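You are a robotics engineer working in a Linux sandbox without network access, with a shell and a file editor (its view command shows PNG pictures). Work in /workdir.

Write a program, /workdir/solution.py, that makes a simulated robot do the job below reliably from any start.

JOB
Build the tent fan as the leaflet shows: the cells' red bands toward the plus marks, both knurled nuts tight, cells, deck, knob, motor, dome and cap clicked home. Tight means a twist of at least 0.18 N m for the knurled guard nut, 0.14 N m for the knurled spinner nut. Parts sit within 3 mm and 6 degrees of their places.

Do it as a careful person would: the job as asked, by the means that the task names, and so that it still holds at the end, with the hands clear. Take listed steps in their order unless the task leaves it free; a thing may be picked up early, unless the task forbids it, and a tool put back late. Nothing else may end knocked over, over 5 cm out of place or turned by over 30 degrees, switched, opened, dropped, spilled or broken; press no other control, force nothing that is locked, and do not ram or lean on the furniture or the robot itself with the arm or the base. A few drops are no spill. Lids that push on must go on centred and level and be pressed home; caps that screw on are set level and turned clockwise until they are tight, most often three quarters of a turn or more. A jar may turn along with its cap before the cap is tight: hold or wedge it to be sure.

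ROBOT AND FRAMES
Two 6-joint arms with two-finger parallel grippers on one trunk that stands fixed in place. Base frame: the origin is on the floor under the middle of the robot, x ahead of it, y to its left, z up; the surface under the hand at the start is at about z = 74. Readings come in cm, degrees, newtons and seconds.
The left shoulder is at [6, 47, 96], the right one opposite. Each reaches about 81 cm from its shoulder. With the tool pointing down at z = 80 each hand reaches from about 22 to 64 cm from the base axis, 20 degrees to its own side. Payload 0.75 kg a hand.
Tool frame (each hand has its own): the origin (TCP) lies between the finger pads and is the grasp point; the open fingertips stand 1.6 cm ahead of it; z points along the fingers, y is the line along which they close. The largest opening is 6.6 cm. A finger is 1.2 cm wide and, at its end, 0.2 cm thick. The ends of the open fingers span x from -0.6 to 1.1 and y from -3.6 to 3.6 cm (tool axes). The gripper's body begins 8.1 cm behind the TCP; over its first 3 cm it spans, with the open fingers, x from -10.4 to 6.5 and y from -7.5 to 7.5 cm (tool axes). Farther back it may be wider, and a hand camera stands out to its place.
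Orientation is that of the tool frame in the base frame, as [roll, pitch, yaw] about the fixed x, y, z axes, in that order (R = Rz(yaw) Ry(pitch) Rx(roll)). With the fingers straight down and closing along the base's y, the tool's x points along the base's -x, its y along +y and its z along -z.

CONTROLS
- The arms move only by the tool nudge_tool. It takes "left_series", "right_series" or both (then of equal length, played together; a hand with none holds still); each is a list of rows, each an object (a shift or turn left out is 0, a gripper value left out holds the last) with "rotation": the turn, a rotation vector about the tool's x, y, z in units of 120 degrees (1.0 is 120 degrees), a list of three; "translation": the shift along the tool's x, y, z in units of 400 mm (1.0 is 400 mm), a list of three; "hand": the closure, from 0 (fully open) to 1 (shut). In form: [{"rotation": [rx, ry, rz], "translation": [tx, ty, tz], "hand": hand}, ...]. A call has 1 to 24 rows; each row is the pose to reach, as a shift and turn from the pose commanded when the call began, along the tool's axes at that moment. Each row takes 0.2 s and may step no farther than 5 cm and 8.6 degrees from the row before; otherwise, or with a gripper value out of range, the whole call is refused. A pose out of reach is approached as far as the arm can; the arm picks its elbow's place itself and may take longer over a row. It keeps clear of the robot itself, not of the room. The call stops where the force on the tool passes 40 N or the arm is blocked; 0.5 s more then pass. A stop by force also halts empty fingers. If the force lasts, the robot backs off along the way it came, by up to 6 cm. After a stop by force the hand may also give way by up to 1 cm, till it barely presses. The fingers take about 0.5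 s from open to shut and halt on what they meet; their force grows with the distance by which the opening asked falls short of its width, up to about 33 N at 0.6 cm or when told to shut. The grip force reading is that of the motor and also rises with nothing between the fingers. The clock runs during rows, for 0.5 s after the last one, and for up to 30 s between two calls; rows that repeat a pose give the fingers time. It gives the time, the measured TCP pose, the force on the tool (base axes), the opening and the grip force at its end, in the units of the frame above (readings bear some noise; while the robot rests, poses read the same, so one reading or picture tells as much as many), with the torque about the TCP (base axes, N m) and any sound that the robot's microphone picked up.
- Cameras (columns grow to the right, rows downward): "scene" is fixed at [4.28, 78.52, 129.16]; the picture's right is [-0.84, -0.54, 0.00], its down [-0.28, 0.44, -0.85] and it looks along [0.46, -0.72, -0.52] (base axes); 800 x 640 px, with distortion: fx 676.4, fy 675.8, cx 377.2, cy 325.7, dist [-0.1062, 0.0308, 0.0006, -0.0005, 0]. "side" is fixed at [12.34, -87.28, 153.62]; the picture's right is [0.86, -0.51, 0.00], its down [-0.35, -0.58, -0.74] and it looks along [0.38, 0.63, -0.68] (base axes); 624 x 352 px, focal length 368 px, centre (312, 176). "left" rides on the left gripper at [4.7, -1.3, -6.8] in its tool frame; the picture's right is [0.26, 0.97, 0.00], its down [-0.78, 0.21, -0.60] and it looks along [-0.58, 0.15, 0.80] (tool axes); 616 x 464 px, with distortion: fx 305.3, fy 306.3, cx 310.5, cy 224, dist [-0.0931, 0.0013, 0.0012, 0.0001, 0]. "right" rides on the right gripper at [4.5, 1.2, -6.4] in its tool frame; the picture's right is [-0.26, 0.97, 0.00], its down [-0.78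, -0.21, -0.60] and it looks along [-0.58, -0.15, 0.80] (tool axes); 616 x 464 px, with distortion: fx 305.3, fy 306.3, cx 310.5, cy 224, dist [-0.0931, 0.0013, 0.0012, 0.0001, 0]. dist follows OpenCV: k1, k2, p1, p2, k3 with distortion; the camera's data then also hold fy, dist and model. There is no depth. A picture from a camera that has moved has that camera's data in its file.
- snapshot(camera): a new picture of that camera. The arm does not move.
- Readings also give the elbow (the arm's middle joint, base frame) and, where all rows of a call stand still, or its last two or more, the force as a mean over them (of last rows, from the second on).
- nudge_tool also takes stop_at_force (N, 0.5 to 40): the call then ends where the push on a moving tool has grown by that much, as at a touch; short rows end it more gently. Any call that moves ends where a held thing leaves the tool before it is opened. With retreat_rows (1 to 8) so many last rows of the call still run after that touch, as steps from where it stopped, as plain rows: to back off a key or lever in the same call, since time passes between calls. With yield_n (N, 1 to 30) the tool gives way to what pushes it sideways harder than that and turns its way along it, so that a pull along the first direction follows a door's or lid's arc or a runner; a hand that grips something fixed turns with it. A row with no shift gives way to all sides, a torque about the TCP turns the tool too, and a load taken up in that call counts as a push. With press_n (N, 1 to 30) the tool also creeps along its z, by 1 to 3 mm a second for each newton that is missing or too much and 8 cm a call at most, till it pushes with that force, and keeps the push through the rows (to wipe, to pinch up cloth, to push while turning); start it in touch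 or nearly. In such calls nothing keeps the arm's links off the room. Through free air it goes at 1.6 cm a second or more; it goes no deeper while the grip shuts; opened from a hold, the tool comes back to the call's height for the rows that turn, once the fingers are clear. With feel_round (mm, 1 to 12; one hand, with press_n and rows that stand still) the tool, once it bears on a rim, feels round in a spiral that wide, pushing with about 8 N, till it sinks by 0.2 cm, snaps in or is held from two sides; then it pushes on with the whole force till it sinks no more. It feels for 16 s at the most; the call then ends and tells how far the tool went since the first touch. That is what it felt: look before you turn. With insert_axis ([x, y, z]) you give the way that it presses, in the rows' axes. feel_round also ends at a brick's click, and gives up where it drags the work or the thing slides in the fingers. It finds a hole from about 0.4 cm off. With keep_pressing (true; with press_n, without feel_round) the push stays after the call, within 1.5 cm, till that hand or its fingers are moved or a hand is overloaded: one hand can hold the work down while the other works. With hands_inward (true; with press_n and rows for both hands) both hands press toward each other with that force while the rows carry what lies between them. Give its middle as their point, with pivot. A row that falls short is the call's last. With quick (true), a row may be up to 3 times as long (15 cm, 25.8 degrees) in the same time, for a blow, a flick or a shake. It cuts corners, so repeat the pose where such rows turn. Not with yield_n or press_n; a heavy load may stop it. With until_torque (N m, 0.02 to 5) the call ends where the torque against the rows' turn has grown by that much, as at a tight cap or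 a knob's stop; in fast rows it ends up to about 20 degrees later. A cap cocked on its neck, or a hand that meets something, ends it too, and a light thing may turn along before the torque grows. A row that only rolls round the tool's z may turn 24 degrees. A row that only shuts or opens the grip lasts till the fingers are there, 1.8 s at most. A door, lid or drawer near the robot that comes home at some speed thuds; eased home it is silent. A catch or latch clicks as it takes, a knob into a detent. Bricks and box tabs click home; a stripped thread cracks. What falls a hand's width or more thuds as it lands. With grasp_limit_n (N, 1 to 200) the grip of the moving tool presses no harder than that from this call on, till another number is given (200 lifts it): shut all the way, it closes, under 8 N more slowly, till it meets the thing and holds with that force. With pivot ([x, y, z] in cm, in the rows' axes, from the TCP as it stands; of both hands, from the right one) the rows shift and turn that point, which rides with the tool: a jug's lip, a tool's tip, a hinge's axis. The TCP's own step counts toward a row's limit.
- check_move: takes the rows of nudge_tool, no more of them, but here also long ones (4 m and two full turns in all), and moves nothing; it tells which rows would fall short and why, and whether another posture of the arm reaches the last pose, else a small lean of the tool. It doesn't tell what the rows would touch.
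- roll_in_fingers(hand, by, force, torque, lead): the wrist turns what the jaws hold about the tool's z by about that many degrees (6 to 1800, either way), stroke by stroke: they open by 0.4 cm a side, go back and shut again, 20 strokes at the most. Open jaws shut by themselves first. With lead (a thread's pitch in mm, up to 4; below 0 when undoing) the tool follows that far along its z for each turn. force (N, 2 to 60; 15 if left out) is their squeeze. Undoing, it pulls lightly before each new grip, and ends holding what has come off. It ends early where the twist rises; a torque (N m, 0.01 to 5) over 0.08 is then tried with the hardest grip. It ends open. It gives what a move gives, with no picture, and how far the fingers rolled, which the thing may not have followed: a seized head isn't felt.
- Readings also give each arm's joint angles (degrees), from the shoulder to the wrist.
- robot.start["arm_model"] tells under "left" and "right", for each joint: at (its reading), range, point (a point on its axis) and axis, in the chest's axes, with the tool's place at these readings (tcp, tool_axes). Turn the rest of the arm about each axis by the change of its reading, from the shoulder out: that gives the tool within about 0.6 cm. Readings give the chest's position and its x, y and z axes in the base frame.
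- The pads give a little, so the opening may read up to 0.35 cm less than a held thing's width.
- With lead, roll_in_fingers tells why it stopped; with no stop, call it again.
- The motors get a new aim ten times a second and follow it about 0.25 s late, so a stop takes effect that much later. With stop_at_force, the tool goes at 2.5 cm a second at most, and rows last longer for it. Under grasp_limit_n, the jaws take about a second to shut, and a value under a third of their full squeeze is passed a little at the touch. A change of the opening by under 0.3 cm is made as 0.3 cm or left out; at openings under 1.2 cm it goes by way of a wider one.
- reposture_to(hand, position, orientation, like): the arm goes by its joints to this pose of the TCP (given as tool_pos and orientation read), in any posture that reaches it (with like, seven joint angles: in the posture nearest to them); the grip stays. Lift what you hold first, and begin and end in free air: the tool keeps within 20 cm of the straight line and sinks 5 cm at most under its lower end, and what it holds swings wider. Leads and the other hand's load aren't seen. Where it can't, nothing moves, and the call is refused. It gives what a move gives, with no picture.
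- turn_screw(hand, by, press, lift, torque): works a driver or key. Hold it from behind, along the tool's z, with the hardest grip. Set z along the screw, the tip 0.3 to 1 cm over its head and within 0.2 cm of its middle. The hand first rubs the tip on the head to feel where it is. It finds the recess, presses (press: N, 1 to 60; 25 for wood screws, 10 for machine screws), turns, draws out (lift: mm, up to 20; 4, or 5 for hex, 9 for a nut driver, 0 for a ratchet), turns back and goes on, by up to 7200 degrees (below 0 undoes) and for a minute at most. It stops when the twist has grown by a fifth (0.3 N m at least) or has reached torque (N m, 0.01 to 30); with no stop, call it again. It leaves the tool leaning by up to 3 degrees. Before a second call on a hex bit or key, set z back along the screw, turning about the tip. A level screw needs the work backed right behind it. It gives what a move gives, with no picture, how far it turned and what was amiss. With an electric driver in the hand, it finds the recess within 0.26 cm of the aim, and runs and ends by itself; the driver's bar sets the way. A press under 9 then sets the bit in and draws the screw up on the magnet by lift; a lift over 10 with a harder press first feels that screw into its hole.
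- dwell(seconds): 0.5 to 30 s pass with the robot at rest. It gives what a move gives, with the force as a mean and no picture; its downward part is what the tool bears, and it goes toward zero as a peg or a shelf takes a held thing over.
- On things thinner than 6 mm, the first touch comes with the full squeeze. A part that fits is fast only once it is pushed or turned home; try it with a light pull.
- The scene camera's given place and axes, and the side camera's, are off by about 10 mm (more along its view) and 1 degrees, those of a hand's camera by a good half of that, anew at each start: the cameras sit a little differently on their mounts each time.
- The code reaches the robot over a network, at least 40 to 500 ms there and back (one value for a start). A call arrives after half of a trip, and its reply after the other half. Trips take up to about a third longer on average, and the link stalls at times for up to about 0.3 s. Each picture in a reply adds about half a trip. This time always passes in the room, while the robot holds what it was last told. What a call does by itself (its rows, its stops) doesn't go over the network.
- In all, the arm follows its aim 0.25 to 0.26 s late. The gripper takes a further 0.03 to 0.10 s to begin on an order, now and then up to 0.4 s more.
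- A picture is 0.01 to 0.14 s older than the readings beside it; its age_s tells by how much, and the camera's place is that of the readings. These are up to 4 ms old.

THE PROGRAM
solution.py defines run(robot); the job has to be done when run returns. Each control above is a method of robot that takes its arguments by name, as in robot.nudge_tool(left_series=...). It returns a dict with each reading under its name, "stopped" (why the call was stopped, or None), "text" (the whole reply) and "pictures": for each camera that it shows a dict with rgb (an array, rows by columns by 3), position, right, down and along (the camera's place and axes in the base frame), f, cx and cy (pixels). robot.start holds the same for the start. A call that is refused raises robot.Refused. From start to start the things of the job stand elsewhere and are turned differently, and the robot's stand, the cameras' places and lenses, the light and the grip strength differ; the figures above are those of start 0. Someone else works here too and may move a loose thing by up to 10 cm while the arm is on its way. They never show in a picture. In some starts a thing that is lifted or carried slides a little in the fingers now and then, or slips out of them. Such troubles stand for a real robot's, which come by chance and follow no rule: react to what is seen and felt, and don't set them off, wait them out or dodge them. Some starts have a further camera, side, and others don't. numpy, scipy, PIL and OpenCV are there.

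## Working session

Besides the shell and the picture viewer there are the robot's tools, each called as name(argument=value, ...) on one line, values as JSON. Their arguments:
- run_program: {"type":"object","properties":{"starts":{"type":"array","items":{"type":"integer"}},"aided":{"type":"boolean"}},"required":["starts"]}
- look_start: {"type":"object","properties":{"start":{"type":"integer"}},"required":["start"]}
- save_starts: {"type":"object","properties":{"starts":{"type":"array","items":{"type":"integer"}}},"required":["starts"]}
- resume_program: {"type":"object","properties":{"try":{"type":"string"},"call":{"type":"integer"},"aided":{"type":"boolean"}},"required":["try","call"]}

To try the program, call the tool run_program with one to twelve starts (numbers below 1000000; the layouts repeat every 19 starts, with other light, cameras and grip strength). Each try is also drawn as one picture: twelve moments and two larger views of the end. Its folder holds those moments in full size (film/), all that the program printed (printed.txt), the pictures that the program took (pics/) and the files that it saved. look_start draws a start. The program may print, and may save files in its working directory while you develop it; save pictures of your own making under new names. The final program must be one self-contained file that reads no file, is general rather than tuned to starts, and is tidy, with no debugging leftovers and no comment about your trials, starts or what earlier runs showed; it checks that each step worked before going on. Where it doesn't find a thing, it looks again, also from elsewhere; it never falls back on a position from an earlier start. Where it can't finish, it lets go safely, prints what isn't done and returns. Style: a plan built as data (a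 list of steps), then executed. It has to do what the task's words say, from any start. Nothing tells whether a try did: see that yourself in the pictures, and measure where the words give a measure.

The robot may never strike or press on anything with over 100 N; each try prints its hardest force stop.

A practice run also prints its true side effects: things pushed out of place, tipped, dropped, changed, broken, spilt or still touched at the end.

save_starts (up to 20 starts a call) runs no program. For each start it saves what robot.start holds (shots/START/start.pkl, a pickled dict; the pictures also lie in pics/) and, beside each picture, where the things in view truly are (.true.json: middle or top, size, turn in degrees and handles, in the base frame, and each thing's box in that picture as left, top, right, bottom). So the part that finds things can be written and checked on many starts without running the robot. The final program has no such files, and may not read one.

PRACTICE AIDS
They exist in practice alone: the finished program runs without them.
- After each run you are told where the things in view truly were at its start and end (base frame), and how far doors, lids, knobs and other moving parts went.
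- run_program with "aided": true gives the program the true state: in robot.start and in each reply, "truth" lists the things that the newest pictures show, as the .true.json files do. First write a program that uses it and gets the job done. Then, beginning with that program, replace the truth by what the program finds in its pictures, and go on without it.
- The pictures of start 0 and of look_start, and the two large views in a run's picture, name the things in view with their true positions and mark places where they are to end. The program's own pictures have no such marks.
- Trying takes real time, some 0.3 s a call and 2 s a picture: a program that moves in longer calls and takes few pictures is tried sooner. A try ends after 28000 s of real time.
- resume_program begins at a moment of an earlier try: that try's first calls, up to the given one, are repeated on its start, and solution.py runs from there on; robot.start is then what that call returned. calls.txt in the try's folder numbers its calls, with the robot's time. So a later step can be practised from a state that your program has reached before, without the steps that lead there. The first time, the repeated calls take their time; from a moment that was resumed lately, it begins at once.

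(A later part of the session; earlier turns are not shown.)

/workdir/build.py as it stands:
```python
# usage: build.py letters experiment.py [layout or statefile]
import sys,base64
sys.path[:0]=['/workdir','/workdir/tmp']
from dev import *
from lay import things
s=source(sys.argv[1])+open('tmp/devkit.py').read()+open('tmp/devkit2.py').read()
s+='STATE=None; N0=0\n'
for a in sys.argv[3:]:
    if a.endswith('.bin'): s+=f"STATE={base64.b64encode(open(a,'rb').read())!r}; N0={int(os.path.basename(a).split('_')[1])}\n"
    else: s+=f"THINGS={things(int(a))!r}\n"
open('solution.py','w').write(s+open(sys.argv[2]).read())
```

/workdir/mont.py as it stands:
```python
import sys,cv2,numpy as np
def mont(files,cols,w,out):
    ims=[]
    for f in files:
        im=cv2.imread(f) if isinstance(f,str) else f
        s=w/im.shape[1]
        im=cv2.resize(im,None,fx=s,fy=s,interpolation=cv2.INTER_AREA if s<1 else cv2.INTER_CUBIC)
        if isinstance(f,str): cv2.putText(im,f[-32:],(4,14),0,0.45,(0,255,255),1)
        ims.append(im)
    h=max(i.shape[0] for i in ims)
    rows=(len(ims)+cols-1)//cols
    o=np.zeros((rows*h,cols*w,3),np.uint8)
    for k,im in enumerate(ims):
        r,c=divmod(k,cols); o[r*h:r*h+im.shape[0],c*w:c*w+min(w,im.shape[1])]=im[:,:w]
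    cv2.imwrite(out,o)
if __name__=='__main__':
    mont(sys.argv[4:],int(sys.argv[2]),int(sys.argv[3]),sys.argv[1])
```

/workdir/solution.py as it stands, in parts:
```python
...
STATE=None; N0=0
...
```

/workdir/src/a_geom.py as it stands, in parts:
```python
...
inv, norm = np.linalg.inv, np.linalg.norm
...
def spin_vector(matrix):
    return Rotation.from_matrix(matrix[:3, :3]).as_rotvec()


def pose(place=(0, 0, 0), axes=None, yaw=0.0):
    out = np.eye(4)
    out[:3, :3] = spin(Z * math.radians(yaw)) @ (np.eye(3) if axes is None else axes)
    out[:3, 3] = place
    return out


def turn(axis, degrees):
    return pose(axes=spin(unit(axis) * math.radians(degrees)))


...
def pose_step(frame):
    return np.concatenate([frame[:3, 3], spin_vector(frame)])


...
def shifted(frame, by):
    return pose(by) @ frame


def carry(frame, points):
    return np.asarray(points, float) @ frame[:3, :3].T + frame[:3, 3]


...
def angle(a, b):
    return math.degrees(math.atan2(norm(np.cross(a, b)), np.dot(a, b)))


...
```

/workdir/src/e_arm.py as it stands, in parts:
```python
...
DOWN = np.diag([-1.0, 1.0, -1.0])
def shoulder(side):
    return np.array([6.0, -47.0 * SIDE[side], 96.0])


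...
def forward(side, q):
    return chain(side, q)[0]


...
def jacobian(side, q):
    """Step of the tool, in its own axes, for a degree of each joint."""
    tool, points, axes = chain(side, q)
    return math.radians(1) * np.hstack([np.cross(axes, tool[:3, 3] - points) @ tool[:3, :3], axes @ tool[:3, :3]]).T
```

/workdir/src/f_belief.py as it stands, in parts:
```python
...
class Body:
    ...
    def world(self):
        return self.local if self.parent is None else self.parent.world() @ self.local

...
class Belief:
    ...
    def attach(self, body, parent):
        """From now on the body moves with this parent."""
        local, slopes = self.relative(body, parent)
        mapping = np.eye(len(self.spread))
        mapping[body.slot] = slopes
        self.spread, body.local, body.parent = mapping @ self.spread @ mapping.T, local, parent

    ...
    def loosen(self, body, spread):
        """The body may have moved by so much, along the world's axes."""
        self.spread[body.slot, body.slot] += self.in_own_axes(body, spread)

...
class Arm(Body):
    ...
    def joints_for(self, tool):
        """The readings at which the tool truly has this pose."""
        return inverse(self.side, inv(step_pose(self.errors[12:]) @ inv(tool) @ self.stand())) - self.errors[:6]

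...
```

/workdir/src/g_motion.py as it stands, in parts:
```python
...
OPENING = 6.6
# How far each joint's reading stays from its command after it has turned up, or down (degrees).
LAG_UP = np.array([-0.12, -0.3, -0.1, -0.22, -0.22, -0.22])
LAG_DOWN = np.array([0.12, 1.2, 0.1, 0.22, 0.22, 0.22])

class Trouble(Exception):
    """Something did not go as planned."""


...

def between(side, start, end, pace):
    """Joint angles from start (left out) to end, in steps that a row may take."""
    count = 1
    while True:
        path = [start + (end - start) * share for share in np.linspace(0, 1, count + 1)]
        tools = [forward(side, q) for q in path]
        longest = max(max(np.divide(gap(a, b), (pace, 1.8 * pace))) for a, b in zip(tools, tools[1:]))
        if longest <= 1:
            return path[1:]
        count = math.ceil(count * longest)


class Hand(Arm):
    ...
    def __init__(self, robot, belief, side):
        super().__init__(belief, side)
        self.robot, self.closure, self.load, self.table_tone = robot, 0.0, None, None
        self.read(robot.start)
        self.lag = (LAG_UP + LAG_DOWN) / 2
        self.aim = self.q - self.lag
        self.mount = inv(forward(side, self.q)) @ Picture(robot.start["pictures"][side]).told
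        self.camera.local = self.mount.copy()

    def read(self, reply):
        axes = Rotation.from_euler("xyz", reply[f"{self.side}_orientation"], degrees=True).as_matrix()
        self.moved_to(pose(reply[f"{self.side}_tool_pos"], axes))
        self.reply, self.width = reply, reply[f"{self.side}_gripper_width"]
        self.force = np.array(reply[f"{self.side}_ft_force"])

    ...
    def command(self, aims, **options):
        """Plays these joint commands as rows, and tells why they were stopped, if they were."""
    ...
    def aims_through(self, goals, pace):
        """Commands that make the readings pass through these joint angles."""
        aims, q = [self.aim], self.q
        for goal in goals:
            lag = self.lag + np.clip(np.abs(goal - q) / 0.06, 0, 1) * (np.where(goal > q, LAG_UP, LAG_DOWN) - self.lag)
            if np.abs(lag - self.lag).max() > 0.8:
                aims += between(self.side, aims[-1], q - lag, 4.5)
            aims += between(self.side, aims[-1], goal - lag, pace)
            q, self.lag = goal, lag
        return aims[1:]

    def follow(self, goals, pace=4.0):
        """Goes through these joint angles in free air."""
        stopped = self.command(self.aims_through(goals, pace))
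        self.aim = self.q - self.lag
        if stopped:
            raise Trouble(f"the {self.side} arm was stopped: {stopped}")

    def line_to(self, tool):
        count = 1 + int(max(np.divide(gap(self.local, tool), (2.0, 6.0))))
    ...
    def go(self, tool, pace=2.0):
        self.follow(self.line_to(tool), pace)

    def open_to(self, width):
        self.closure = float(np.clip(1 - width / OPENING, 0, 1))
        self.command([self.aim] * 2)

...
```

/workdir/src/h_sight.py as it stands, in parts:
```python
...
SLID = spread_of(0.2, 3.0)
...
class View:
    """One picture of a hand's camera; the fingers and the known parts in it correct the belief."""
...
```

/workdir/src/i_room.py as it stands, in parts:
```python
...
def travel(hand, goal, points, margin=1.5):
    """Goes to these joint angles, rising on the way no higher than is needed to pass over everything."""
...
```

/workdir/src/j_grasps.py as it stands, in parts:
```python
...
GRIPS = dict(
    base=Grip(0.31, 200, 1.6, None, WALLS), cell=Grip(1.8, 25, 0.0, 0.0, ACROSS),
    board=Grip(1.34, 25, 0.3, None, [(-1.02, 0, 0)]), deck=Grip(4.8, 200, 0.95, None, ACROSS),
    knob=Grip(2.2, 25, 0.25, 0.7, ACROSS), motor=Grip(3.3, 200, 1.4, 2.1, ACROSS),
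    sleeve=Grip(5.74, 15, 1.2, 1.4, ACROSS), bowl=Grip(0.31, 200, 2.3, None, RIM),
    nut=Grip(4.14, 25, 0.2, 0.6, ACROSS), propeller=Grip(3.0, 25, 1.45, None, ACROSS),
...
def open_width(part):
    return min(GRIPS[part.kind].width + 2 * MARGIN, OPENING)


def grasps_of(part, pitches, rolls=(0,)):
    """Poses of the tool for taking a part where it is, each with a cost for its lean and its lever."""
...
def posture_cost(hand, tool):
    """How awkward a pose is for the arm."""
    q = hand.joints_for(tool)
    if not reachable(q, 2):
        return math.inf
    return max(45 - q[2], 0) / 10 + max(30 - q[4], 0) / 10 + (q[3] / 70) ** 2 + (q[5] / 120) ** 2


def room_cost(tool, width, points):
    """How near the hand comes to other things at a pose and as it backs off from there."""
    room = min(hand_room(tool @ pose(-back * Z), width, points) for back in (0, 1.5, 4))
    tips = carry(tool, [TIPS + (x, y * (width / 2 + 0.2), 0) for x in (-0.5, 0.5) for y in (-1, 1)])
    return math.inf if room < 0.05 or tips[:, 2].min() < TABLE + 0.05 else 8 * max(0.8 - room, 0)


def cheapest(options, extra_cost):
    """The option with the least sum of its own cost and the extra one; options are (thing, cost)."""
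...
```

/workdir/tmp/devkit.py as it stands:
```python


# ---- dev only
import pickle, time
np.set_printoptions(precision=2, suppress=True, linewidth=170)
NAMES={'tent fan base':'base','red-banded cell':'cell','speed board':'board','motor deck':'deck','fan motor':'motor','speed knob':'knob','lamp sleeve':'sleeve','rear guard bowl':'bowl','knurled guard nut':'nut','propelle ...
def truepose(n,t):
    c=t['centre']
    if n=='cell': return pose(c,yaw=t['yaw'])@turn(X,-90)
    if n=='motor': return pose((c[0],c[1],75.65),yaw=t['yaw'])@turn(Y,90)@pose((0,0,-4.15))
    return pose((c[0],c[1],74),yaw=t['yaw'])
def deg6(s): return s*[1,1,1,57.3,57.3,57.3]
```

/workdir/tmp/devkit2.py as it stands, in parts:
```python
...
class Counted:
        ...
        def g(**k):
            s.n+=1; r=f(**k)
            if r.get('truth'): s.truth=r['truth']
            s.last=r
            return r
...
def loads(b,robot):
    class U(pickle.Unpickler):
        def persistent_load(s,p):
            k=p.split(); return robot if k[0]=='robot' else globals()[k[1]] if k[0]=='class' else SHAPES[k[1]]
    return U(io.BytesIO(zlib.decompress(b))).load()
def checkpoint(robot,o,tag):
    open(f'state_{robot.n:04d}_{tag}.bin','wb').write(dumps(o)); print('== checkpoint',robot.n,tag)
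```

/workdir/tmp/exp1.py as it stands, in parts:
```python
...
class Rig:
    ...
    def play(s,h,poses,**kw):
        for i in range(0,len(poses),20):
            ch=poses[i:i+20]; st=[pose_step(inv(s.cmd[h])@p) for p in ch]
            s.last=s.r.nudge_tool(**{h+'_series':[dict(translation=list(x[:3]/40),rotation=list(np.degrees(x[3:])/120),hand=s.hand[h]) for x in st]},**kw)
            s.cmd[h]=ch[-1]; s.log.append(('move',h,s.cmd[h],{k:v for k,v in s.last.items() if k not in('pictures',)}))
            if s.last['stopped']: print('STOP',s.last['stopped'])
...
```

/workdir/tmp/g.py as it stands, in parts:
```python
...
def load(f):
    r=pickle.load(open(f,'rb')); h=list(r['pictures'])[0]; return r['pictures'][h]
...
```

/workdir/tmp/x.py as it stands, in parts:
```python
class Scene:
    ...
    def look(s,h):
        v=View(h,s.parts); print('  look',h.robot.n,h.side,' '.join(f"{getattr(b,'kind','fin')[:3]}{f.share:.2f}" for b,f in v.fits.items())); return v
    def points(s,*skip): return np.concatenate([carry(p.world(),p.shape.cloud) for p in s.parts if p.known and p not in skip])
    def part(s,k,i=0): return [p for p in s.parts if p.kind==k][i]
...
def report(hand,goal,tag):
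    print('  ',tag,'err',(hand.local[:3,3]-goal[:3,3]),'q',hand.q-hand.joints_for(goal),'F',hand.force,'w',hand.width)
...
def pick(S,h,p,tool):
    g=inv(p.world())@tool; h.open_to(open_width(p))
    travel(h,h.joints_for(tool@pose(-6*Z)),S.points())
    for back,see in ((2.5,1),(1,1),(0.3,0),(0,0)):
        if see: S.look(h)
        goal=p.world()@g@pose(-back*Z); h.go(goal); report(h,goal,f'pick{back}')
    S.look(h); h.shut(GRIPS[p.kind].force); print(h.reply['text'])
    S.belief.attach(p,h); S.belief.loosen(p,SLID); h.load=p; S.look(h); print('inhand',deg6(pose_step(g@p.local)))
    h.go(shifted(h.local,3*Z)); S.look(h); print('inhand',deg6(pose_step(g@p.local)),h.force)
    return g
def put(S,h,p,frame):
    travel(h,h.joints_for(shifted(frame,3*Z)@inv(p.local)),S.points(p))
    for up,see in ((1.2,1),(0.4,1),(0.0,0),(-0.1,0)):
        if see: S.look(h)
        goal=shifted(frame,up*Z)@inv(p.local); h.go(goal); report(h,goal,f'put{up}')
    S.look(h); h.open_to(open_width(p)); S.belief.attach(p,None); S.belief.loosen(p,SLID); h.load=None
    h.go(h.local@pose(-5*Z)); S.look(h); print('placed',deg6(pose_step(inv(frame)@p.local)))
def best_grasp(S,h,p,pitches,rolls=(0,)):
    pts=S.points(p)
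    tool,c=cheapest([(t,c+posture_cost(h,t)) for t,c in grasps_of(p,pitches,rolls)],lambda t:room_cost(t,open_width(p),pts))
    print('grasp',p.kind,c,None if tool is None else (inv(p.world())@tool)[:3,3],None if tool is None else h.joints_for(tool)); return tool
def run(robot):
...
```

```bash
cd /workdir && python3 - <<'EOF'
s=open('src/g_motion.py').read()
a=s.index('# How far each joint'); b=s.index('\n\nclass Trouble')
s=s[:a]+'''# Degrees that each joint gives for a newton metre; the rolling joints bear no load in a push.
GIVE = np.array([0.0, 1 / 4.6, 1 / 3.95, 0.0, 1 / 2.0, 0.0])
DROOP = np.array([0.0, 0.35, 0.0, 0.0, 0.0, 0.0])
'''+s[b:]
s=s.replace('''def between(''','''def play(side, q):
    """How far friction lets each joint trail its command, either way (degrees)."""
    reach = norm((carry(forward(side, q), -11 * Z) - shoulder(side))[:2])
    return np.array([0.09, 0.06 + 0.016 * reach, 0.42, 0.2, 0.24, 0.13])


def between(''')
s=s.replace("self.lag = (LAG_UP + LAG_DOWN) / 2","self.lag = DROOP.copy()")
s=s.replace('''                self.aim = self.q - self.lag
                return self.reply["stopped"]''','''                self.aim, self.lag = self.q, DROOP.copy()
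                return self.reply["stopped"]''')
s=s.replace('''            lag = self.lag + np.clip(np.abs(goal - q) / 0.06, 0, 1) * (np.where(goal > q, LAG_UP, LAG_DOWN) - self.lag)
''','''            lag = np.where(np.abs(goal - q) < 0.06, self.lag, DROOP - np.sign(goal - q) * play(self.side, goal))
''')
s=s.replace('''        self.aim = self.q - self.lag
        if stopped:
            raise Trouble(f"the {self.side} arm was stopped: {stopped}")
''','''        if stopped:
            raise Trouble(f"the {self.side} arm was stopped: {stopped}")
        self.aim = self.q - self.lag
''')
s=s.replace('''    def open_to(''','''    def push(self, tool, force=0.0):
        """Makes for a pose that may be blocked, and bears straight down there with so many newtons."""
        goal = self.joints_for(tool)
        torque = -force * tool[2, :3] @ jacobian(self.side, goal)[:3] / math.radians(1) / 100
        aim = goal - self.lag + GIVE * torque
        return self.command(between(self.side, self.aim, aim, 0.4) + [aim])

    def open_to(''')
open('src/g_motion.py','w').write(s)
EOF
cat >> tmp/x1.py <<'EOF'
def extra(h): return [l for l in h.reply['text'].split('\n') if not l.startswith(('left_','right_','chest','t:','left joints','right joints','stops so'))]
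def seat_variant(S,h,p,seat,yaws,inhand):
    b=S.part('base'); pts=S.points(p); opts=[]
    for y in yaws:
        t=b.world()@seat@turn(Z,y)@inv(inhand); opts.append((seat@turn(Z,y),angle(t[:3,2],-Z)/3+posture_cost(h,t)))
    v,c=cheapest(opts,lambda v:room_cost(b.world()@v@inv(inhand),GRIPS[p.kind].width+0.4,pts))
    return v,c
def off(S,p,v):
    f=inv(S.part('base').world())@p.world(); return np.concatenate([f[:3,3]-v[:3,3],np.degrees(spin_vector(f[:3,:3]@v[:3,:3].T))])
def bring(S,h,p,v,ups):
    b=S.part('base'); G=lambda up: shifted(b.world()@v,up*Z)@inv(p.local)
    travel(h,h.joints_for(G(ups[0][0])),S.points(p))
    for up,see in ups[1:]:
        if see: S.look(h); print('    seen off',off(S,p,v))
        h.go(G(up)); print('   at',up,'off',off(S,p,v),'F',h.force)
    return G
def sink(S,h,p,v,G,ups,forces):
    for up in ups:
        h.push(G(up)); print('   sink',up,'off',off(S,p,v),'F',h.force,extra(h))
    for f in forces:
        h.push(G(off(S,p,v)[2]-0.1),f); print('   push',f,'off',off(S,p,v),'F',h.force,extra(h))
def leave(S,h,p,v,w=None):
    h.push(h.local); S.look(h); print('  before release',off(S,p,v))
    h.open_to(w or GRIPS[p.kind].width+0.5); print(extra(h)); S.belief.attach(p,S.part('base')); S.belief.loosen(p,SLID); h.load=None; p.fitted=True
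    h.go(h.local@pose(-4*Z)); S.look(h); h.go(h.local@pose(-3*Z)); S.look(h); print('  left at',off(S,p,v))
EOF
cat > tmp/x1b.py <<'EOF'
def run(robot):
    robot=Counted(robot,N0); S=loads(base64.b64decode(STATE),robot); L,R=S.hands['left'],S.hands['right']
    for i,x in ((2,1.4),(0,4.2)):
        p=S.part('cell',i); t=best_grasp(S,L,p,[0]); pick(S,L,p,t)
        v,c=seat_variant(S,L,p,pose((x,1.88,1.45))@turn(X,-90),range(0,360,3),p.local); print(c)
        G=bring(S,L,p,v,[(4.5,0),(3,1),(2,1),(1.4,1)])
        sink(S,L,p,v,G,[1.0,0.7,0.4,0.1],[5,10,15,20,25])
        leave(S,L,p,v); checkpoint(robot,S,'cell')
EOF
cat tmp/x1.py tmp/x1b.py > tmp/x.py; ./py build.py abcdefghij tmp/x.py runs/008_start12/state_0032_base.bin
```

```text
(no output)
```

resume_program(try="008_start12", call=32)

```text
start 12: the program ran to its end; ended at 115 s after 73 calls; force stops 0; side effects: none; picture: runs/012_start12/film.png
truly, at the start (base frame, cm): tent fan base middle [41.9, -2.1, 75.5], turned -8.0 degrees; speed board middle [27.6, 18.7, 75.6], turned 25.0 degrees; lamp sleeve middle [31.7, 44.8, 75.4], turned -116.0 degrees; rear guard bowl middle [63.4, 43.5, 75.9], turned 95.0 degrees; propeller middle [44.6, -26.0, 75.2], turned 155.0 degrees; red-banded cell middle [27.5, 32.3, 74.9], turned -159.0 degrees; red-banded cell middle [30.6, 9.3, 74.9], turned -69.0 degrees; red-banded cell middle [41.1, 24.6, 74.9], turned -31.0 degrees; red-banded cell middle [38.9, 10.3, 74.9], turned 61.0 degrees; motor deck middle [55.8, 14.0, 74.9], turned 1.0 degrees; speed knob middle [52.3, 2.4, 74.7], turned 171.0 degrees; fan motor middle [53.6, 27.2, 75.6], turned -31.0 degrees; knurled guard nut middle [56.5, -6.5, 74.6], turned 51.0 degrees;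 knurled spinner nut middle [32.5, -28.1, 74.8], turned -92.0 degrees; domed guard middle [45.6, -47.0, 76.1], turned 147.0 degrees; hub cap middle [60.3, -18.8, 74.7], turned -172.0 degrees
truly, at the end (base frame, cm): tent fan base middle [45.9, 39.3, 75.5], turned 20.0 degrees; speed board middle [27.6, 18.7, 75.6], turned 25.0 degrees; lamp sleeve middle [31.7, 44.8, 75.4], turned -116.0 degrees; rear guard bowl middle [63.4, 43.5, 75.9], turned 95.0 degrees; propeller middle [44.6, -26.0, 75.2], turned 155.0 degrees; red-banded cell middle [49.1, 42.6, 75.5], turned 21.0 degrees; red-banded cell middle [30.6, 9.3, 74.9], turned -69.0 degrees; red-banded cell middle [46.5, 41.6, 75.5], turned 20.0 degrees; red-banded cell middle [38.9, 10.3, 74.9], turned 61.0 degrees; motor deck middle [55.8, 14.0, 74.9], turned 1.0 degrees; speed knob middle [52.3, 2.4, 74.7], turned 171.0 degrees; fan motor middle [53.6, 27.2, 75.6], turned -31.0 degrees; knurled guard nut middle [56.5, -6.5, 74.6], turned 51.0 degrees; knurled spinner nut middle [32.5, -28.1, 74.8], turned -92.0 degrees; domed guard middle [45.6, -47.0, 76.1], turned 147.0 degrees; hub cap middle [60.3, -18.8, 74.7], turned -172.0 degrees
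_torque: [-0.11, -0.16, -0.03]
left_gripper_width: 1.74
left_grasp_force: 22.6
left_joint angles: [34.1, 15.7, 0.0, 140.1, 0.9, 24.7, -33.9]
left_elbow: [17.5, 39.21, 123.32]
right_tool_pos: [29.93, -46.88, 97.94]
right_orientation: [179.1, 0.5, -179.9]
right_ft_force: [3.5, 0.2, 0.2]
right_mean force: [3.94, -0.48, 0.55]
right_ft_torque: [0.07, 0.13, 0.03]
right_gripper_width: 6.6
right_grasp_force: 0.1
right_joint angles: [-0.5, -20.8, 0.0, 126.7, 0.9, 73.6, -0.8]
right_elbow: [0.9, -47.01, 126.19]
left joints allow a turn about the tool's z of: [140.0, -210.0]
chest position: [0.01, -0.02, 95.99]
chest axes: [[1.0, 0.0, 0.0], [0.0, 1.0, 0.0001], [0.0, -0.0001, 1.0]]
  look 79 left fin0.76 cel0.83 dec0.00 bas0.61 mot0.00 boa0.74 cel0.73 cel0.83
inhand [ 0.   -0.17  0.15  1.73  0.1   2.68]
  look 81 left fin0.81 cel0.84 dec0.00 bas0.69 mot0.00 boa0.81 cel0.00 cel0.81 kno0.00
inhand [ 0.01 -0.19  0.15  1.49  0.03  3.55] [ 0.8  0.4 -5. ]
9.24947932166498
  look 84 left fin0.75 cel0.77 bas0.84 bow0.91 cel0.54 sle0.83
    seen off [-0.31 -0.17  4.2   0.13  1.88 -0.28]
   at 3 off [ 0.05 -0.06  3.09 -0.4  -0.19  0.21] F [ 1.4 -0.4  2.2]
  look 86 left fin0.72 cel0.79 bas0.82 bow0.91 cel0.73 sle0.83
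    seen off [ 0.07 -0.06  3.08 -0.58  0.52  0.09]
   at 2 off [ 0.08  0.23  1.99  0.2   0.32 -0.08] F [1.1 0.1 1.4]
  look 88 left fin0.69 cel0.76 bas0.82 cel0.72 sle0.70
    seen off [ 0.06  0.21  1.97  0.14  0.83 -0.2 ]
   at 1.4 off [ 0.01 -0.05  1.38  0.2  -0.14  0.11] F [0.4 0.5 1.7]
   sink 1.0 off [-0.12 -0.04  0.93  0.19 -0.13  0.  ] F [0.6 0.9 1.5] []
   sink 0.7 off [-0.04 -0.04  0.77  0.19 -0.23  0.  ] F [0.6 0.8 3.3] []
   sink 0.4 off [ 0.01 -0.02  0.65  0.08 -0.32 -0.1 ] F [-2.   0.5  7.2] []
   sink 0.1 off [ 0.05 -0.03  0.29  0.08 -0.32 -0.11] F [-1.7  0.2  5.5] []
   push 5 off [ 0.02 -0.01  0.13 -0.13 -0.41 -0.11] F [0.8 0.6 8.1] ['heard: snap']
   push 10 off [ 0.02 -0.02  0.06 -0.23 -0.51 -0.11] F [ 2.2  0.8 14.3] []
   push 15 off [ 0.03 -0.02  0.04 -0.14 -0.61 -0.11] F [ 0.6  0.7 21.6] []
   push 20 off [ 0.02 -0.02  0.04 -0.23 -0.51 -0.11] F [-0.9 -1.  23.2] []
   push 25 off [ 0.04 -0.01  0.03 -0.24 -0.61 -0.11] F [ 2.5  0.3 28.3] []
  look 100 left fin0.62 cel0.66 bas0.78 cel0.69 sle0.73
  before release [ 0.01 -0.03  0.06 -0.1  -0.46 -0.19]
[]
  look 103 left fin0.73 bas0.83 bow0.89 cel0.74 cel0.72 sle0.75
  look 105 left fin0.81 bas0.87 bow0.91 cel0.79 cel0.69 sle0.79
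  left at [ 0.01 -0.    0.09  1.63  0.37  0.05]
== checkpoint 105 cell
```

```bash
cd /workdir && grep -v "^left\|^right\|^chest" runs/012*/printed.txt | cut -c1-200 | head -38
```

```text
grasp cell 0.5497477246951699 [-0.  -1.1 -0.3] [ 32.32  32.47 104.68   1.33  42.72 -88.94]
  look 35 left fin0.86 dec0.90 mot0.70 boa0.00 cel0.85 cel0.88 cel0.83 cel0.89 cap0.00 nut0.00 kno0.00
   pick2.5 err [0.08 0.02 0.04] q [-0.06  0.11 -0.3  -0.06  0.35 -0.38] F [ 0.6 -0.4  3.6] w 2.85
  look 37 left fin0.86 dec0.85 mot0.51 boa0.00 cel0.88 cel0.83 cel0.85 cap0.00 nut0.00 kno0.00
   pick1 err [-0.01 -0.01  0.03] q [ 0.06 -0.   -0.07 -0.13  0.15  0.37] F [ 0.9 -0.4  2.6] w 2.85
   pick0.3 err [-0.01  0.01 -0.07] q [ 0.03  0.15 -0.11 -0.1   0.13  0.3 ] F [ 0.6 -0.2  2.1] w 2.85
   pick0 err [-0.03 -0.01  0.05] q [ 0.08 -0.28  0.44 -0.11 -0.59  0.35] F [ 0.5 -0.3  1.7] w 2.85
  look 41 left fin0.86 dec0.69 boa0.00 cel0.85 cel0.83 cel0.82 cap0.00 nut0.00 kno0.00
t: 46.2
  look 43 left fin0.79 cel0.81 dec0.69 boa0.00 cel0.82 cel0.82 cap0.00 nut0.00 kno0.00
inhand [-0.01 -0.1   0.04  0.53 -0.15 -1.28]
  look 45 left fin0.81 cel0.83 dec0.85 mot0.49 boa0.00 cel0.89 cel0.83 cap0.00 nut0.00 kno0.00
inhand [-0.01 -0.11  0.05  0.63 -0.11 -5.48] [ 0.3  0.4 -4.1]
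3.902845702963183
  look 47 left fin0.75 cel0.80 dec0.82 bas0.89 bow0.90 mot0.66 cel0.00 kno0.00
    seen off [-0.18  0.11  4.64 -0.13 -0.44 -0.07]
   at 3 off [ 0.09 -0.16  3.08 -0.31  0.03  0.56] F [-5.4  0.1  1.4]
  look 49 left fin0.75 cel0.79 dec0.81 bas0.87 bow0.90 mot0.66 cel0.00 kno0.00
    seen off [ 0.1  -0.18  3.11 -0.27  0.59  0.61]
   at 2 off [-0.05  0.13  1.92  0.14 -0.04 -0.13] F [ 0.3 -0.5  1.6]
  look 51 left fin0.74 cel0.75 dec0.86 bas0.84 bow0.90 mot0.64 cel0.00 kno0.00
    seen off [-0.06  0.12  1.93  0.17 -0.08 -0.2 ]
   at 1.4 off [ 0.02 -0.23  1.53 -0.17 -0.09 -0.13] F [-4.1 -0.1  2.4]
   sink 1.0 off [ 0.14 -0.29  1.22 -0.38 -0.28 -0.24] F [-4.7 -0.6  5.9] []
   sink 0.7 off [ 0.16 -0.23  0.97 -0.28 -0.28 -0.24] F [-3.2  1.2  5.8] []
   sink 0.4 off [ 0.16 -0.26  0.89 -0.28 -0.28 -0.14] F [-6.2  0.2 13.4] []
   sink 0.1 off [ 0.21 -0.2   0.56 -0.19 -0.29  0.05] F [-6.2  0.2 11.9] []
   push 5 off [ 0.21 -0.2   0.56 -0.19 -0.29  0.05] F [-5.6 -0.2 12.2] []
   push 10 off [ 0.21 -0.2   0.56 -0.19 -0.29  0.05] F [-2.4  1.2 14.3] []
   push 15 off [ 0.18 -0.16  0.32 -0.09 -0.08 -0.16] F [ 0.5  0.1 14.1] []
   push 20 off [ 0.18 -0.16 -0.04  0.   -0.08 -0.17] F [ 3.4 -0.9 17.2] ['heard: snap']
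   push 25 off [ 0.19 -0.15 -0.09 -0.1  -0.28 -0.17] F [-0.8 -0.4 25.7] []
  look 63 left fin0.73 cel0.69 dec0.85 bas0.80 bow0.86 mot0.65 cel0.00 kno0.00
  before release [ 0.   -0.01  0.08 -0.5   1.14 -0.63]
[]
  look 66 left fin0.79 dec0.80 bas0.86 bow0.90 mot0.66 cel0.81 cel0.00 kno0.00
  look 68 left fin0.82 dec0.81 bas0.89 bow0.91 mot0.71 cel0.00 cel0.76 cel0.00 kno0.00
  left at [-0.01 -0.04 -0.02 -0.92  3.13 -1.02]
```

```bash
cd /workdir && cat > tmp/x1b.py <<'EOF'
def run(robot):
    robot=Counted(robot,N0); S=loads(base64.b64decode(STATE),robot); h=S.hands['left']; log=[]; rng=np.random.default_rng(0)
    for rep in range(12):
        T=pose((44+rng.uniform(-5,5),40+rng.uniform(-5,5),88),DOWN,yaw=rng.uniform(-90,90)); h.follow([h.joints_for(shifted(T,2*Z)),h.joints_for(T)])
        for k in range(7):
            G=shifted(T,(*rng.normal(0,0.05,2),-0.7*(k+1))); a0,q0,l0=h.aim.copy(),h.q.copy(),h.lag.copy(); g=h.joints_for(G)
            aims=h.aims_through([g],2.0); h.command(aims+aims[-1:]*(rep%2)); a1=h.aim.copy(); h.aim=h.q-h.lag
            log.append((rep,k,g-q0,a1-a0,h.q-q0,h.lag-l0,h.local[:3,3]-G[:3,3],np.array(h.reply['left_joint angles'])[[0,1,3,4,5,6]]))
    pickle.dump(log,open('log.pkl','wb'))
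EOF
cat tmp/x1.py tmp/x1b.py > tmp/x.py; ./py build.py abcdefghij tmp/x.py runs/012_start12/state_0105*.bin
```

```text
(no output)
```

resume_program(try="012_start12", call=105)

```text
start 12: the program ran to its end; ended at 225 s after 97 calls; force stops 0; side effects: none; picture: runs/013_start12/film.png
truly, at the start (base frame, cm): tent fan base middle [41.9, -2.1, 75.5], turned -8.0 degrees; speed board middle [27.6, 18.7, 75.6], turned 25.0 degrees; lamp sleeve middle [31.7, 44.8, 75.4], turned -116.0 degrees; rear guard bowl middle [63.4, 43.5, 75.9], turned 95.0 degrees; propeller middle [44.6, -26.0, 75.2], turned 155.0 degrees; red-banded cell middle [27.5, 32.3, 74.9], turned -159.0 degrees; red-banded cell middle [30.6, 9.3, 74.9], turned -69.0 degrees; red-banded cell middle [41.1, 24.6, 74.9], turned -31.0 degrees; red-banded cell middle [38.9, 10.3, 74.9], turned 61.0 degrees; motor deck middle [55.8, 14.0, 74.9], turned 1.0 degrees; speed knob middle [52.3, 2.4, 74.7], turned 171.0 degrees; fan motor middle [53.6, 27.2, 75.6], turned -31.0 degrees; knurled guard nut middle [56.5, -6.5, 74.6], turned 51.0 degrees; knurled spinner nut middle [32.5, -28.1, 74.8], turned -92.0 degrees; domed guard middle [45.6, -47.0, 76.1], turned 147.0 degrees; hub cap middle [60.3, -18.8, 74.7], turned -172.0 degrees
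truly, at the end (base frame, cm): tent fan base middle [45.9, 39.3, 75.5], turned 20.0 degrees; speed board middle [27.6, 18.7, 75.6], turned 25.0 degrees; lamp sleeve middle [31.7, 44.8, 75.4], turned -116.0 degrees; rear guard bowl middle [63.4, 43.5, 75.9], turned 95.0 degrees; propeller middle [44.6, -26.0, 75.2], turned 155.0 degrees; red-banded cell middle [49.1, 42.6, 75.5], turned 21.0 degrees; red-banded cell middle [30.6, 9.3, 74.9], turned -69.0 degrees; red-banded cell middle [46.5, 41.6, 75.5], turned 20.0 degrees; red-banded cell middle [38.9, 10.3, 74.9], turned 61.0 degrees; motor deck middle [55.8, 14.0, 74.9], turned 1.0 degrees; speed knob middle [52.3, 2.4, 74.7], turned 171.0 degrees; fan motor middle [53.6, 27.2, 75.6], turned -31.0 degrees; knurled guard nut middle [56.5, -6.5, 74.6], turned 51.0 degrees; knurled spinner nut middle [32.5, -28.1, 74.8], turned -92.0 degrees; domed guard middle [45.6, -47.0, 76.1], turned 147.0 degrees; hub cap middle [60.3, -18.8, 74.7], turned -172.0 degrees
```

```bash
cd /workdir && ./py - <<'EOF'
from dev import *
L=pickle.load(open(glob.glob('runs/013*/log.pkl')[0],'rb'))
for l in L[:21]: print(l[0],l[1],'want',l[2],'cmd',l[3],'got',l[4],'err',l[6])
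W,C,G,D,E=[np.array([l[i] for l in L]) for i in (2,3,4,5,6)]
print('err rms',np.sqrt((E**2).mean(0)))
for j in range(6):
    rev=np.abs(D[:,j])>0.1; same=~rev&(np.abs(W[:,j])>0.06); hold=np.abs(W[:,j])<=0.06
    o=(G[:,j]-W[:,j])*np.sign(W[:,j])
    print(j,*[f'{n} n={m.sum()} over {o[m].mean():.2f}+-{o[m].std():.2f}' for n,m in(('rev',rev),('same',same),('hold',hold)) if m.any()])
print(np.corrcoef((G-W).T))
EOF
```

```text
0 0 want [ 0.11  0.68  0.36 -0.03 -1.14  0.43] cmd [ 0.11  0.68  0.36 -0.03 -1.14  0.69] got [-0.03  0.85  0.18  0.02 -1.04  0.44] err [ 0.07  0.07 -0.04]
0 1 want [ 0.01  0.51  0.68 -0.05 -1.28 -0.14] cmd [ 0.01  0.51  0.68 -0.05 -1.28 -0.4 ] got [ 0.03  0.47  0.67  0.02 -1.13 -0.3 ] err [-0.04 -0.02  0.03]
0 2 want [ 0.11  0.83  0.33 -0.07 -1.25  0.29] cmd [ 0.11  0.83  0.33 -0.47 -1.25  0.55] got [ 0.12  0.72  0.53 -0.21 -1.5   0.31] err [-0.01  0.04 -0.01]
0 3 want [ 0.02  0.67  0.5   0.15 -1.01  0.01] cmd [ 0.02  0.67  0.5   0.55 -1.01  0.01] got [ 0.22  0.65  0.39  0.02 -1.05  0.19] err [ 0.06 -0.12  0.06]
0 4 want [-0.1   0.9   0.28  0.14 -1.03 -0.09] cmd [-0.28  0.91  0.28  0.14 -1.03 -0.35] got [-0.09  0.79  0.5   0.57 -1.25 -0.15] err [-0.07 -0.12 -0.01]
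0 5 want [-0.08  0.85  0.2  -0.43 -0.94 -0.01] cmd [-0.08  0.85  0.2  -0.83 -0.94 -0.01] got [-0.06  0.86  0.17 -0.96 -0.83 -0.01] err [0.02 0.14 0.01]
0 6 want [-0.05  0.74  0.45  0.53 -1.27 -0.04] cmd [-0.05  0.74  0.45  0.93 -1.27 -0.04] got [-0.01  0.84  0.31  0.62 -1.01 -0.01] err [-0.03 -0.05 -0.01]
1 0 want [ 0.09  0.71  0.6   0.07 -1.27 -0.03] cmd [ 0.27  0.71  0.6   0.47 -1.27 -0.03] got [ 0.09  0.68  0.65  0.02 -1.34  0.15] err [-0.    0.02 -0.  ]
1 1 want [ 0.08  0.71  0.46  0.05 -1.13 -0.1 ] cmd [ 0.08  0.71  0.46  0.05 -1.13 -0.36] got [ 0.08  0.77  0.44  0.02 -1.21  0.05] err [ 0.03  0.   -0.03]
1 2 want [-0.    0.8   0.28  0.04 -1.03 -0.15] cmd [-0.    0.8   0.28  0.04 -1.03 -0.15] got [ 0.12  0.67  0.37  0.02 -1.14  0.08] err [-0.01 -0.08  0.05]
1 3 want [-0.02  0.78  0.51  0.02 -1.13 -0.14] cmd [-0.02  0.77  0.51  0.02 -1.13 -0.14] got [-0.01  0.8   0.69  0.64 -1.36 -1.01] err [-0.09 -0.17 -0.09]
1 4 want [-0.1   0.75  0.21 -0.62 -0.94  0.78] cmd [-0.28  0.75  0.21 -1.02 -0.94  1.04] got [-0.01  0.76  0.09 -0.98 -0.69  1.26] err [-0.01  0.04  0.04]
1 5 want [-0.05  0.76  0.53  0.36 -1.43 -0.43] cmd [-0.05  0.75  0.53  0.76 -1.43 -0.69] got [ 0.03  0.82  0.47  0.02 -1.39 -0.11] err [ 0.02  0.04 -0.02]
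1 6 want [-0.14  0.8   0.31  0.34 -1.16 -0.4 ] cmd [-0.14  0.8   0.31  0.34 -1.16 -0.4 ] got [-0.18  0.82  0.52  0.8  -1.42 -0.8 ] err [-0.08 -0.09 -0.09]
2 0 want [-0.04  0.84  0.59  0.33 -1.28 -0.32] cmd [-0.04  0.84  0.59  0.73 -1.28 -0.58] got [-0.09  0.81  0.65  0.62 -1.44 -0.65] err [ 0.01 -0.06 -0.01]
2 1 want [ 0.17  0.9   0.17 -0.3  -0.94  0.44] cmd [ 0.35  0.9   0.17 -0.7  -0.94  0.7 ] got [ 0.    0.98  0.17 -0.41 -0.89  0.3 ] err [-0.    0.15 -0.06]
2 2 want [-0.02  0.61  0.51  0.12 -1.26 -0.05] cmd [-0.02  0.61  0.51  0.52 -1.26 -0.05] got [ 0.03  0.74  0.15 -0.01 -1.01  0.41] err [ 0.12 -0.02  0.06]
2 3 want [ 0.04  0.58  0.84  0.12 -1.46 -0.37] cmd [ 0.04  0.58  0.84  0.12 -1.46 -0.63] got [ 0.09  0.55  0.92  0.05 -1.36 -0.26] err [-0.08  0.01 -0.01]
2 4 want [-0.11  0.71  0.48  0.08 -1.33 -0.18] cmd [-0.29  0.71  0.48  0.08 -1.33 -0.18] got [ 0.03  0.73  0.4  -0.   -1.22 -0.19] err [-0.   -0.08  0.02]
2 5 want [-0.2   0.94  0.18  0.08 -1.16 -0.05] cmd [-0.2   0.94  0.18  0.08 -1.16 -0.05] got [-0.02  0.95  0.15  0.15 -1.11 -0.03] err [-0.03 -0.14  0.01]
2 6 want [-0.07  0.79  0.4  -0.06 -1.21  0.09] cmd [-0.07  0.79  0.4  -0.46 -1.21  0.35] got [-0.24  0.76  0.48  0.03 -1.24 -0.08] err [-0.02  0.1  -0.01]
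err rms [0.07 0.08 0.07]
0 rev n=22 over -0.10+-0.06 same n=32 over -0.01+-0.10 hold n=30 over -0.00+-0.08
1 same n=84 over 0.01+-0.13
2 rev n=2 over 0.25+-0.08 same n=80 over -0.00+-0.17 hold n=2 over -0.05+-0.02
3 rev n=51 over 0.10+-0.19 same n=17 over 0.18+-0.21 hold n=16 over -0.03+-0.19
4 same n=84 over 0.01+-0.21
5 rev n=45 over 0.07+-0.28 same n=22 over 0.18+-0.28 hold n=17 over -0.07+-0.23
[[ 1.   -0.35  0.1  -0.3  -0.21  0.3 ]
 [-0.35  1.   -0.68  0.02  0.69  0.02]
 [ 0.1  -0.68  1.    0.12 -0.77 -0.18]
 [-0.3   0.02  0.12  1.   -0.11 -0.71]
 [-0.21  0.69 -0.77 -0.11  1.    0.11]
 [ 0.3   0.02 -0.18 -0.71  0.11  1.  ]]
```

```bash
cd /workdir && python3 - <<'EOF'
s=open('tmp/x1.py').read()
s=s.replace("; print(h.reply['text'])","; print('  width',h.width)")
s=s.replace("""v=View(h,s.parts); print('  look',h.robot.n,h.side,' '.join(f"{getattr(b,'kind','fin')[:3]}{f.share:.2f}" for b,f in v.fits.items())); return v""","""v=View(h,s.parts); s.seen=' '.join(f"{getattr(b,'kind','fin')[:3]}{f.share:.2f}" for b,f in v.fits.items() if f.count and (b is h.load or b is h.fingers or b.fitted or b.kind=='base' or f.share<0.6)); return v""")
s=s.replace("; report(h,goal,f'pick{back}')","").replace("; report(h,goal,f'put{up}')","")
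s=s.replace("S.look(h); print('inhand',deg6(pose_step(g@p.local)))\n","S.look(h)\n").replace("print('inhand',deg6(pose_step(g@p.local)),h.force)","print('  inhand',deg6(pose_step(g@p.local)),S.seen)")
s=s.replace("print('    seen off',off(S,p,v))","print('    seen off',off(S,p,v),S.seen)").replace("print('  left at',off(S,p,v))","print('  left at',off(S,p,v),S.seen)").replace("print(extra(h)); S.belief","S.belief")
s=s.replace("        h.push(G(off(S,p,v)[2]-0.1),f); print('   push',f,'off',off(S,p,v),'F',h.force,extra(h))\n","        h.push(G(off(S,p,v)[2]-0.1),f); print('   push',f,'off',off(S,p,v),'F',h.force,extra(h))\n        if extra(h): break\n")
s=s.replace("print('grasp',p.kind,c,None if tool is None else (inv(p.world())@tool)[:3,3],None if tool is None else h.joints_for(tool))","print('grasp',p.kind,round(c,1),None if tool is None else h.joints_for(tool))")
open('tmp/x1.py','w').write(s)
EOF
cat > tmp/x1b.py <<'EOF'
def run(robot):
    robot=Counted(robot,N0); S=loads(base64.b64decode(STATE),robot); L,R=S.hands['left'],S.hands['right']
    for i,x in ((1,-4.2),(3,-1.4)):
        p=S.part('cell',i); t=best_grasp(S,L,p,[0]); pick(S,L,p,t)
        v,c=seat_variant(S,L,p,pose((x,1.88,1.5))@turn(X,-90),range(0,360,3),p.local); print(c)
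        G=bring(S,L,p,v,[(4.5,0),(3,1),(2,1),(1.4,0)])
        sink(S,L,p,v,G,[0.9,0.5],[8,15,20,25])
        leave(S,L,p,v); checkpoint(robot,S,'cell')
    p=S.part('board'); t=best_grasp(S,L,p,[0]); pick(S,L,p,t)
    v=pose((1.2,-4.3,1.15))
    G=bring(S,L,p,v,[(4.5,0),(3,1),(2,1),(1.2,1),(0.8,1)]); checkpoint(robot,S,'board')
    sink(S,L,p,v,G,[0.6,0.4,0.2,0,-0.15],[4,8])
    leave(S,L,p,v); checkpoint(robot,S,'boardin')
EOF
cat tmp/x1.py tmp/x1b.py > tmp/x.py; ./py build.py abcdefghij tmp/x.py runs/012_start12/state_0105*.bin
```

```text
(no output)
```

resume_program(try="012_start12", call=105)

```text
start 12: the program ran to its end; ended at 214 s after 96 calls; force stops 0; side effects: none; picture: runs/014_start12/film.png
truly, at the start (base frame, cm): tent fan base middle [41.9, -2.1, 75.5], turned -8.0 degrees; speed board middle [27.6, 18.7, 75.6], turned 25.0 degrees; lamp sleeve middle [31.7, 44.8, 75.4], turned -116.0 degrees; rear guard bowl middle [63.4, 43.5, 75.9], turned 95.0 degrees; propeller middle [44.6, -26.0, 75.2], turned 155.0 degrees; red-banded cell middle [27.5, 32.3, 74.9], turned -159.0 degrees; red-banded cell middle [30.6, 9.3, 74.9], turned -69.0 degrees; red-banded cell middle [41.1, 24.6, 74.9], turned -31.0 degrees; red-banded cell middle [38.9, 10.3, 74.9], turned 61.0 degrees; motor deck middle [55.8, 14.0, 74.9], turned 1.0 degrees; speed knob middle [52.3, 2.4, 74.7], turned 171.0 degrees; fan motor middle [53.6, 27.2, 75.6], turned -31.0 degrees; knurled guard nut middle [56.5, -6.5, 74.6], turned 51.0 degrees; knurled spinner nut middle [32.5, -28.1, 74.8], turned -92.0 degrees; domed guard middle [45.6, -47.0, 76.1], turned 147.0 degrees; hub cap middle [60.3, -18.8, 74.7], turned -172.0 degrees
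truly, at the end (base frame, cm): tent fan base middle [45.8, 39.3, 75.5], turned 21.0 degrees; speed board middle [48.5, 35.7, 76.8], turned 21.0 degrees; lamp sleeve middle [31.7, 44.8, 75.4], turned -116.0 degrees; rear guard bowl middle [63.4, 43.5, 75.9], turned 95.0 degrees; propeller middle [44.6, -26.0, 75.2], turned 155.0 degrees; red-banded cell middle [49.1, 42.6, 75.5], turned 21.0 degrees; red-banded cell middle [41.2, 39.6, 75.5], turned 21.0 degrees; red-banded cell middle [46.4, 41.6, 75.5], turned 20.0 degrees; red-banded cell middle [43.8, 40.6, 75.5], turned 20.0 degrees; motor deck middle [55.8, 14.0, 74.9], turned 1.0 degrees; speed knob middle [52.3, 2.4, 74.7], turned 171.0 degrees; fan motor middle [53.6, 27.2, 75.6], turned -31.0 degrees; knurled guard nut middle [56.5, -6.5, 74.6], turned 51.0 degrees; knurled spinner nut middle [32.5, -28.1, 74.8], turned -92.0 degrees; domed guard middle [45.6, -47.0, 76.1], turned 147.0 degrees; hub cap middle [60.3, -18.8, 74.7], turned -172.0 degrees
.80
5.079407174421395
    seen off [-0.16 -0.2   4.55 -0.44  0.53  0.33] fin0.69 cel0.74 bas0.86 cel0.78 cel0.79 cel0.71
   at 3 off [-0.    0.01  3.13 -0.14 -0.18 -0.32] F [1.1 0.2 2.3]
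    seen off [-0.   -0.01  3.13 -0.29 -0.41 -0.5 ] fin0.66 cel0.74 bas0.85 mot0.58 cel0.80 cel0.78 cel0.79
   at 2 off [ 0.11 -0.05  1.95 -0.24 -0.25 -0.03] F [-4.6  1.1  1.8]
   at 1.4 off [-0.05  0.06  1.32  0.15  0.25  0.16] F [0.5 0.6 2.5]
   sink 0.9 off [-0.09  0.07  0.88  0.24  0.35  0.15] F [-0.3  0.4  1.8] []
   sink 0.5 off [-0.01  0.07  0.64  0.23  0.25  0.14] F [-1.6  1.4  6.8] []
   push 8 off [-0.03  0.09  0.34  0.23  0.15  0.03] F [ 3.6 -0.2  4.8] []
   push 15 off [-0.04  0.07  0.06  0.12 -0.04  0.02] F [ 1.2  0.8 16.8] ['heard: snap']
  before release [-0.05  0.06  0.09  0.3   0.28  0.04]
  left at [-0.05 -0.03 -0.04 -0.83 -1.49 -0.37] fin0.82 bas0.85 cel0.79 cel0.74 cel0.76 cel0.75
== checkpoint 165 cell
grasp board 1.1 [ 53.36  25.35 119.83   1.3   34.86  78.05]
  width 1.29
  inhand [ 0.06  0.01  0.06 -0.13 -0.13  0.4 ] fin0.82 boa0.70 bas0.85
    seen off [-0.07 -0.04  4.5  -0.44  0.01 -0.29] fin0.75 boa0.70 bas0.83 cel0.75 cel0.78 cel0.78 cel0.77
   at 3 off [-0.1  -0.09  3.04 -0.09  0.08 -0.37] F [-0.1  0.2  0.9]
    seen off [-0.14 -0.07  2.94  0.02  0.27 -0.45] fin0.74 boa0.66 bas0.84 mot0.58 cel0.76 cel0.79 cel0.77 cel0.78
   at 2 off [ 0.   -0.11  2.05 -0.04 -0.06 -0.11] F [ 1.4 -0.4  1.3]
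    seen off [-0.01 -0.11  2.01 -0.06  0.05 -0.17] fin0.71 boa0.63 bas0.83 cel0.77 cel0.78 cel0.73 cel0.79
   at 1.2 off [-0.22  0.17  0.94  0.47  0.74  0.08] F [-2.7 -0.2  2.9]
    seen off [-0.18  0.19  0.95  0.5   0.77  0.  ] fin0.68 boa0.61 bas0.84 mot0.55 cel0.59 cel0.79 cel0.70 cel0.79
   at 0.8 off [ 0.23 -0.05  0.8  -0.32 -0.48  0.13] F [ 0.6 -0.6  1.3]
== checkpoint 187 board
   sink 0.6 off [ 0.16 -0.03  0.72 -0.02 -0.29  0.34] F [-1.1  0.7  1.8] []
   sink 0.4 off [ 0.06  0.03  0.54  0.08 -0.08  0.33] F [-0.7  0.3  1.7] []
   sink 0.2 off [0.05 0.03 0.33 0.08 0.02 0.33] F [ 0.7 -1.3  2.2] []
   sink 0 off [0.06 0.04 0.15 0.18 0.02 0.33] F [0.5 1.  3. ] []
   sink -0.15 off [0.06 0.02 0.01 0.18 0.02 0.33] F [0.5 1.5 2.2] []
   push 4 off [ 0.09 -0.02 -0.01  0.08 -0.17  0.22] F [ 1.7 -0.2  9.8] []
   push 8 off [ 0.1  -0.02 -0.01 -0.02 -0.17  0.22] F [ 1.4  0.  13.4] []
  before release [ 0.08 -0.03 -0.01  0.09 -0.11  0.29]
  left at [ 0.05 -0.06  0.09 -0.69  0.32  0.04] fin0.78 bas0.85 boa0.75 cel0.80 cel0.76 cel0.77 cel0.76
== checkpoint 201 boardin
```

```bash
cd /workdir && cat >> tmp/x1.py <<'EOF'
def move(S,h,p,frames,pitches=range(-40,41,10)):
    pts=S.points(p); W=open_width(p); pick_={}
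    def extra_(t):
        c=room_cost(t,W,pts)
        if c==math.inf: return c
        g=inv(p.world())@t; f,c2=cheapest([(f,posture_cost(h,f@g)) for f in frames],lambda f:room_cost(f@g,W,pts)); pick_[id(t)]=f; return c+c2
    t,c=cheapest([(t,c+posture_cost(h,t)) for t,c in grasps_of(p,pitches)],extra_); print('move',p.kind,c,h.joints_for(t))
    pick(S,h,p,t); put(S,h,p,pick_[id(t)])
def spots(x,y): return [pose((x,y,74),yaw=a) for a in range(0,360,15)]
EOF
cat > tmp/x1b.py <<'EOF'
def run(robot):
    robot=Counted(robot,N0); S=loads(base64.b64decode(STATE),robot); L,R=S.hands['left'],S.hands['right']
    p=S.part('deck'); move(S,L,p,spots(36,18))
    t=best_grasp(S,L,p,[0]); pick(S,L,p,t)
    v=pose((0,0,2.5))
    G=bring(S,L,p,v,[(5,0),(3.5,1),(2.4,1),(1.6,1),(1.0,0)]); checkpoint(robot,S,'deck')
    sink(S,L,p,v,G,[0.7,0.5,0.3,0.1],[8,15,20,25,30])
    leave(S,L,p,v); checkpoint(robot,S,'deckin')
    p=S.part('knob'); move(S,L,p,spots(36,18)); t=best_grasp(S,L,p,[0]); pick(S,L,p,t)
    v,c=seat_variant(S,L,p,pose((4.2,-4.3,3.4)),range(0,360,15),p.local); print(c)
    G=bring(S,L,p,v,[(4,0),(2.7,1),(1.9,1),(1.3,1)]); checkpoint(robot,S,'knob')
    sink(S,L,p,v,G,[1.0,0.8,0.6,0.4,0.2],[8,15,20,25,30])
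    leave(S,L,p,v); checkpoint(robot,S,'knobin')
EOF
cat tmp/x1.py tmp/x1b.py > tmp/x.py; ./py build.py abcdefghij tmp/x.py runs/014_start12/state_0201*.bin
```

```text
(no output)
```

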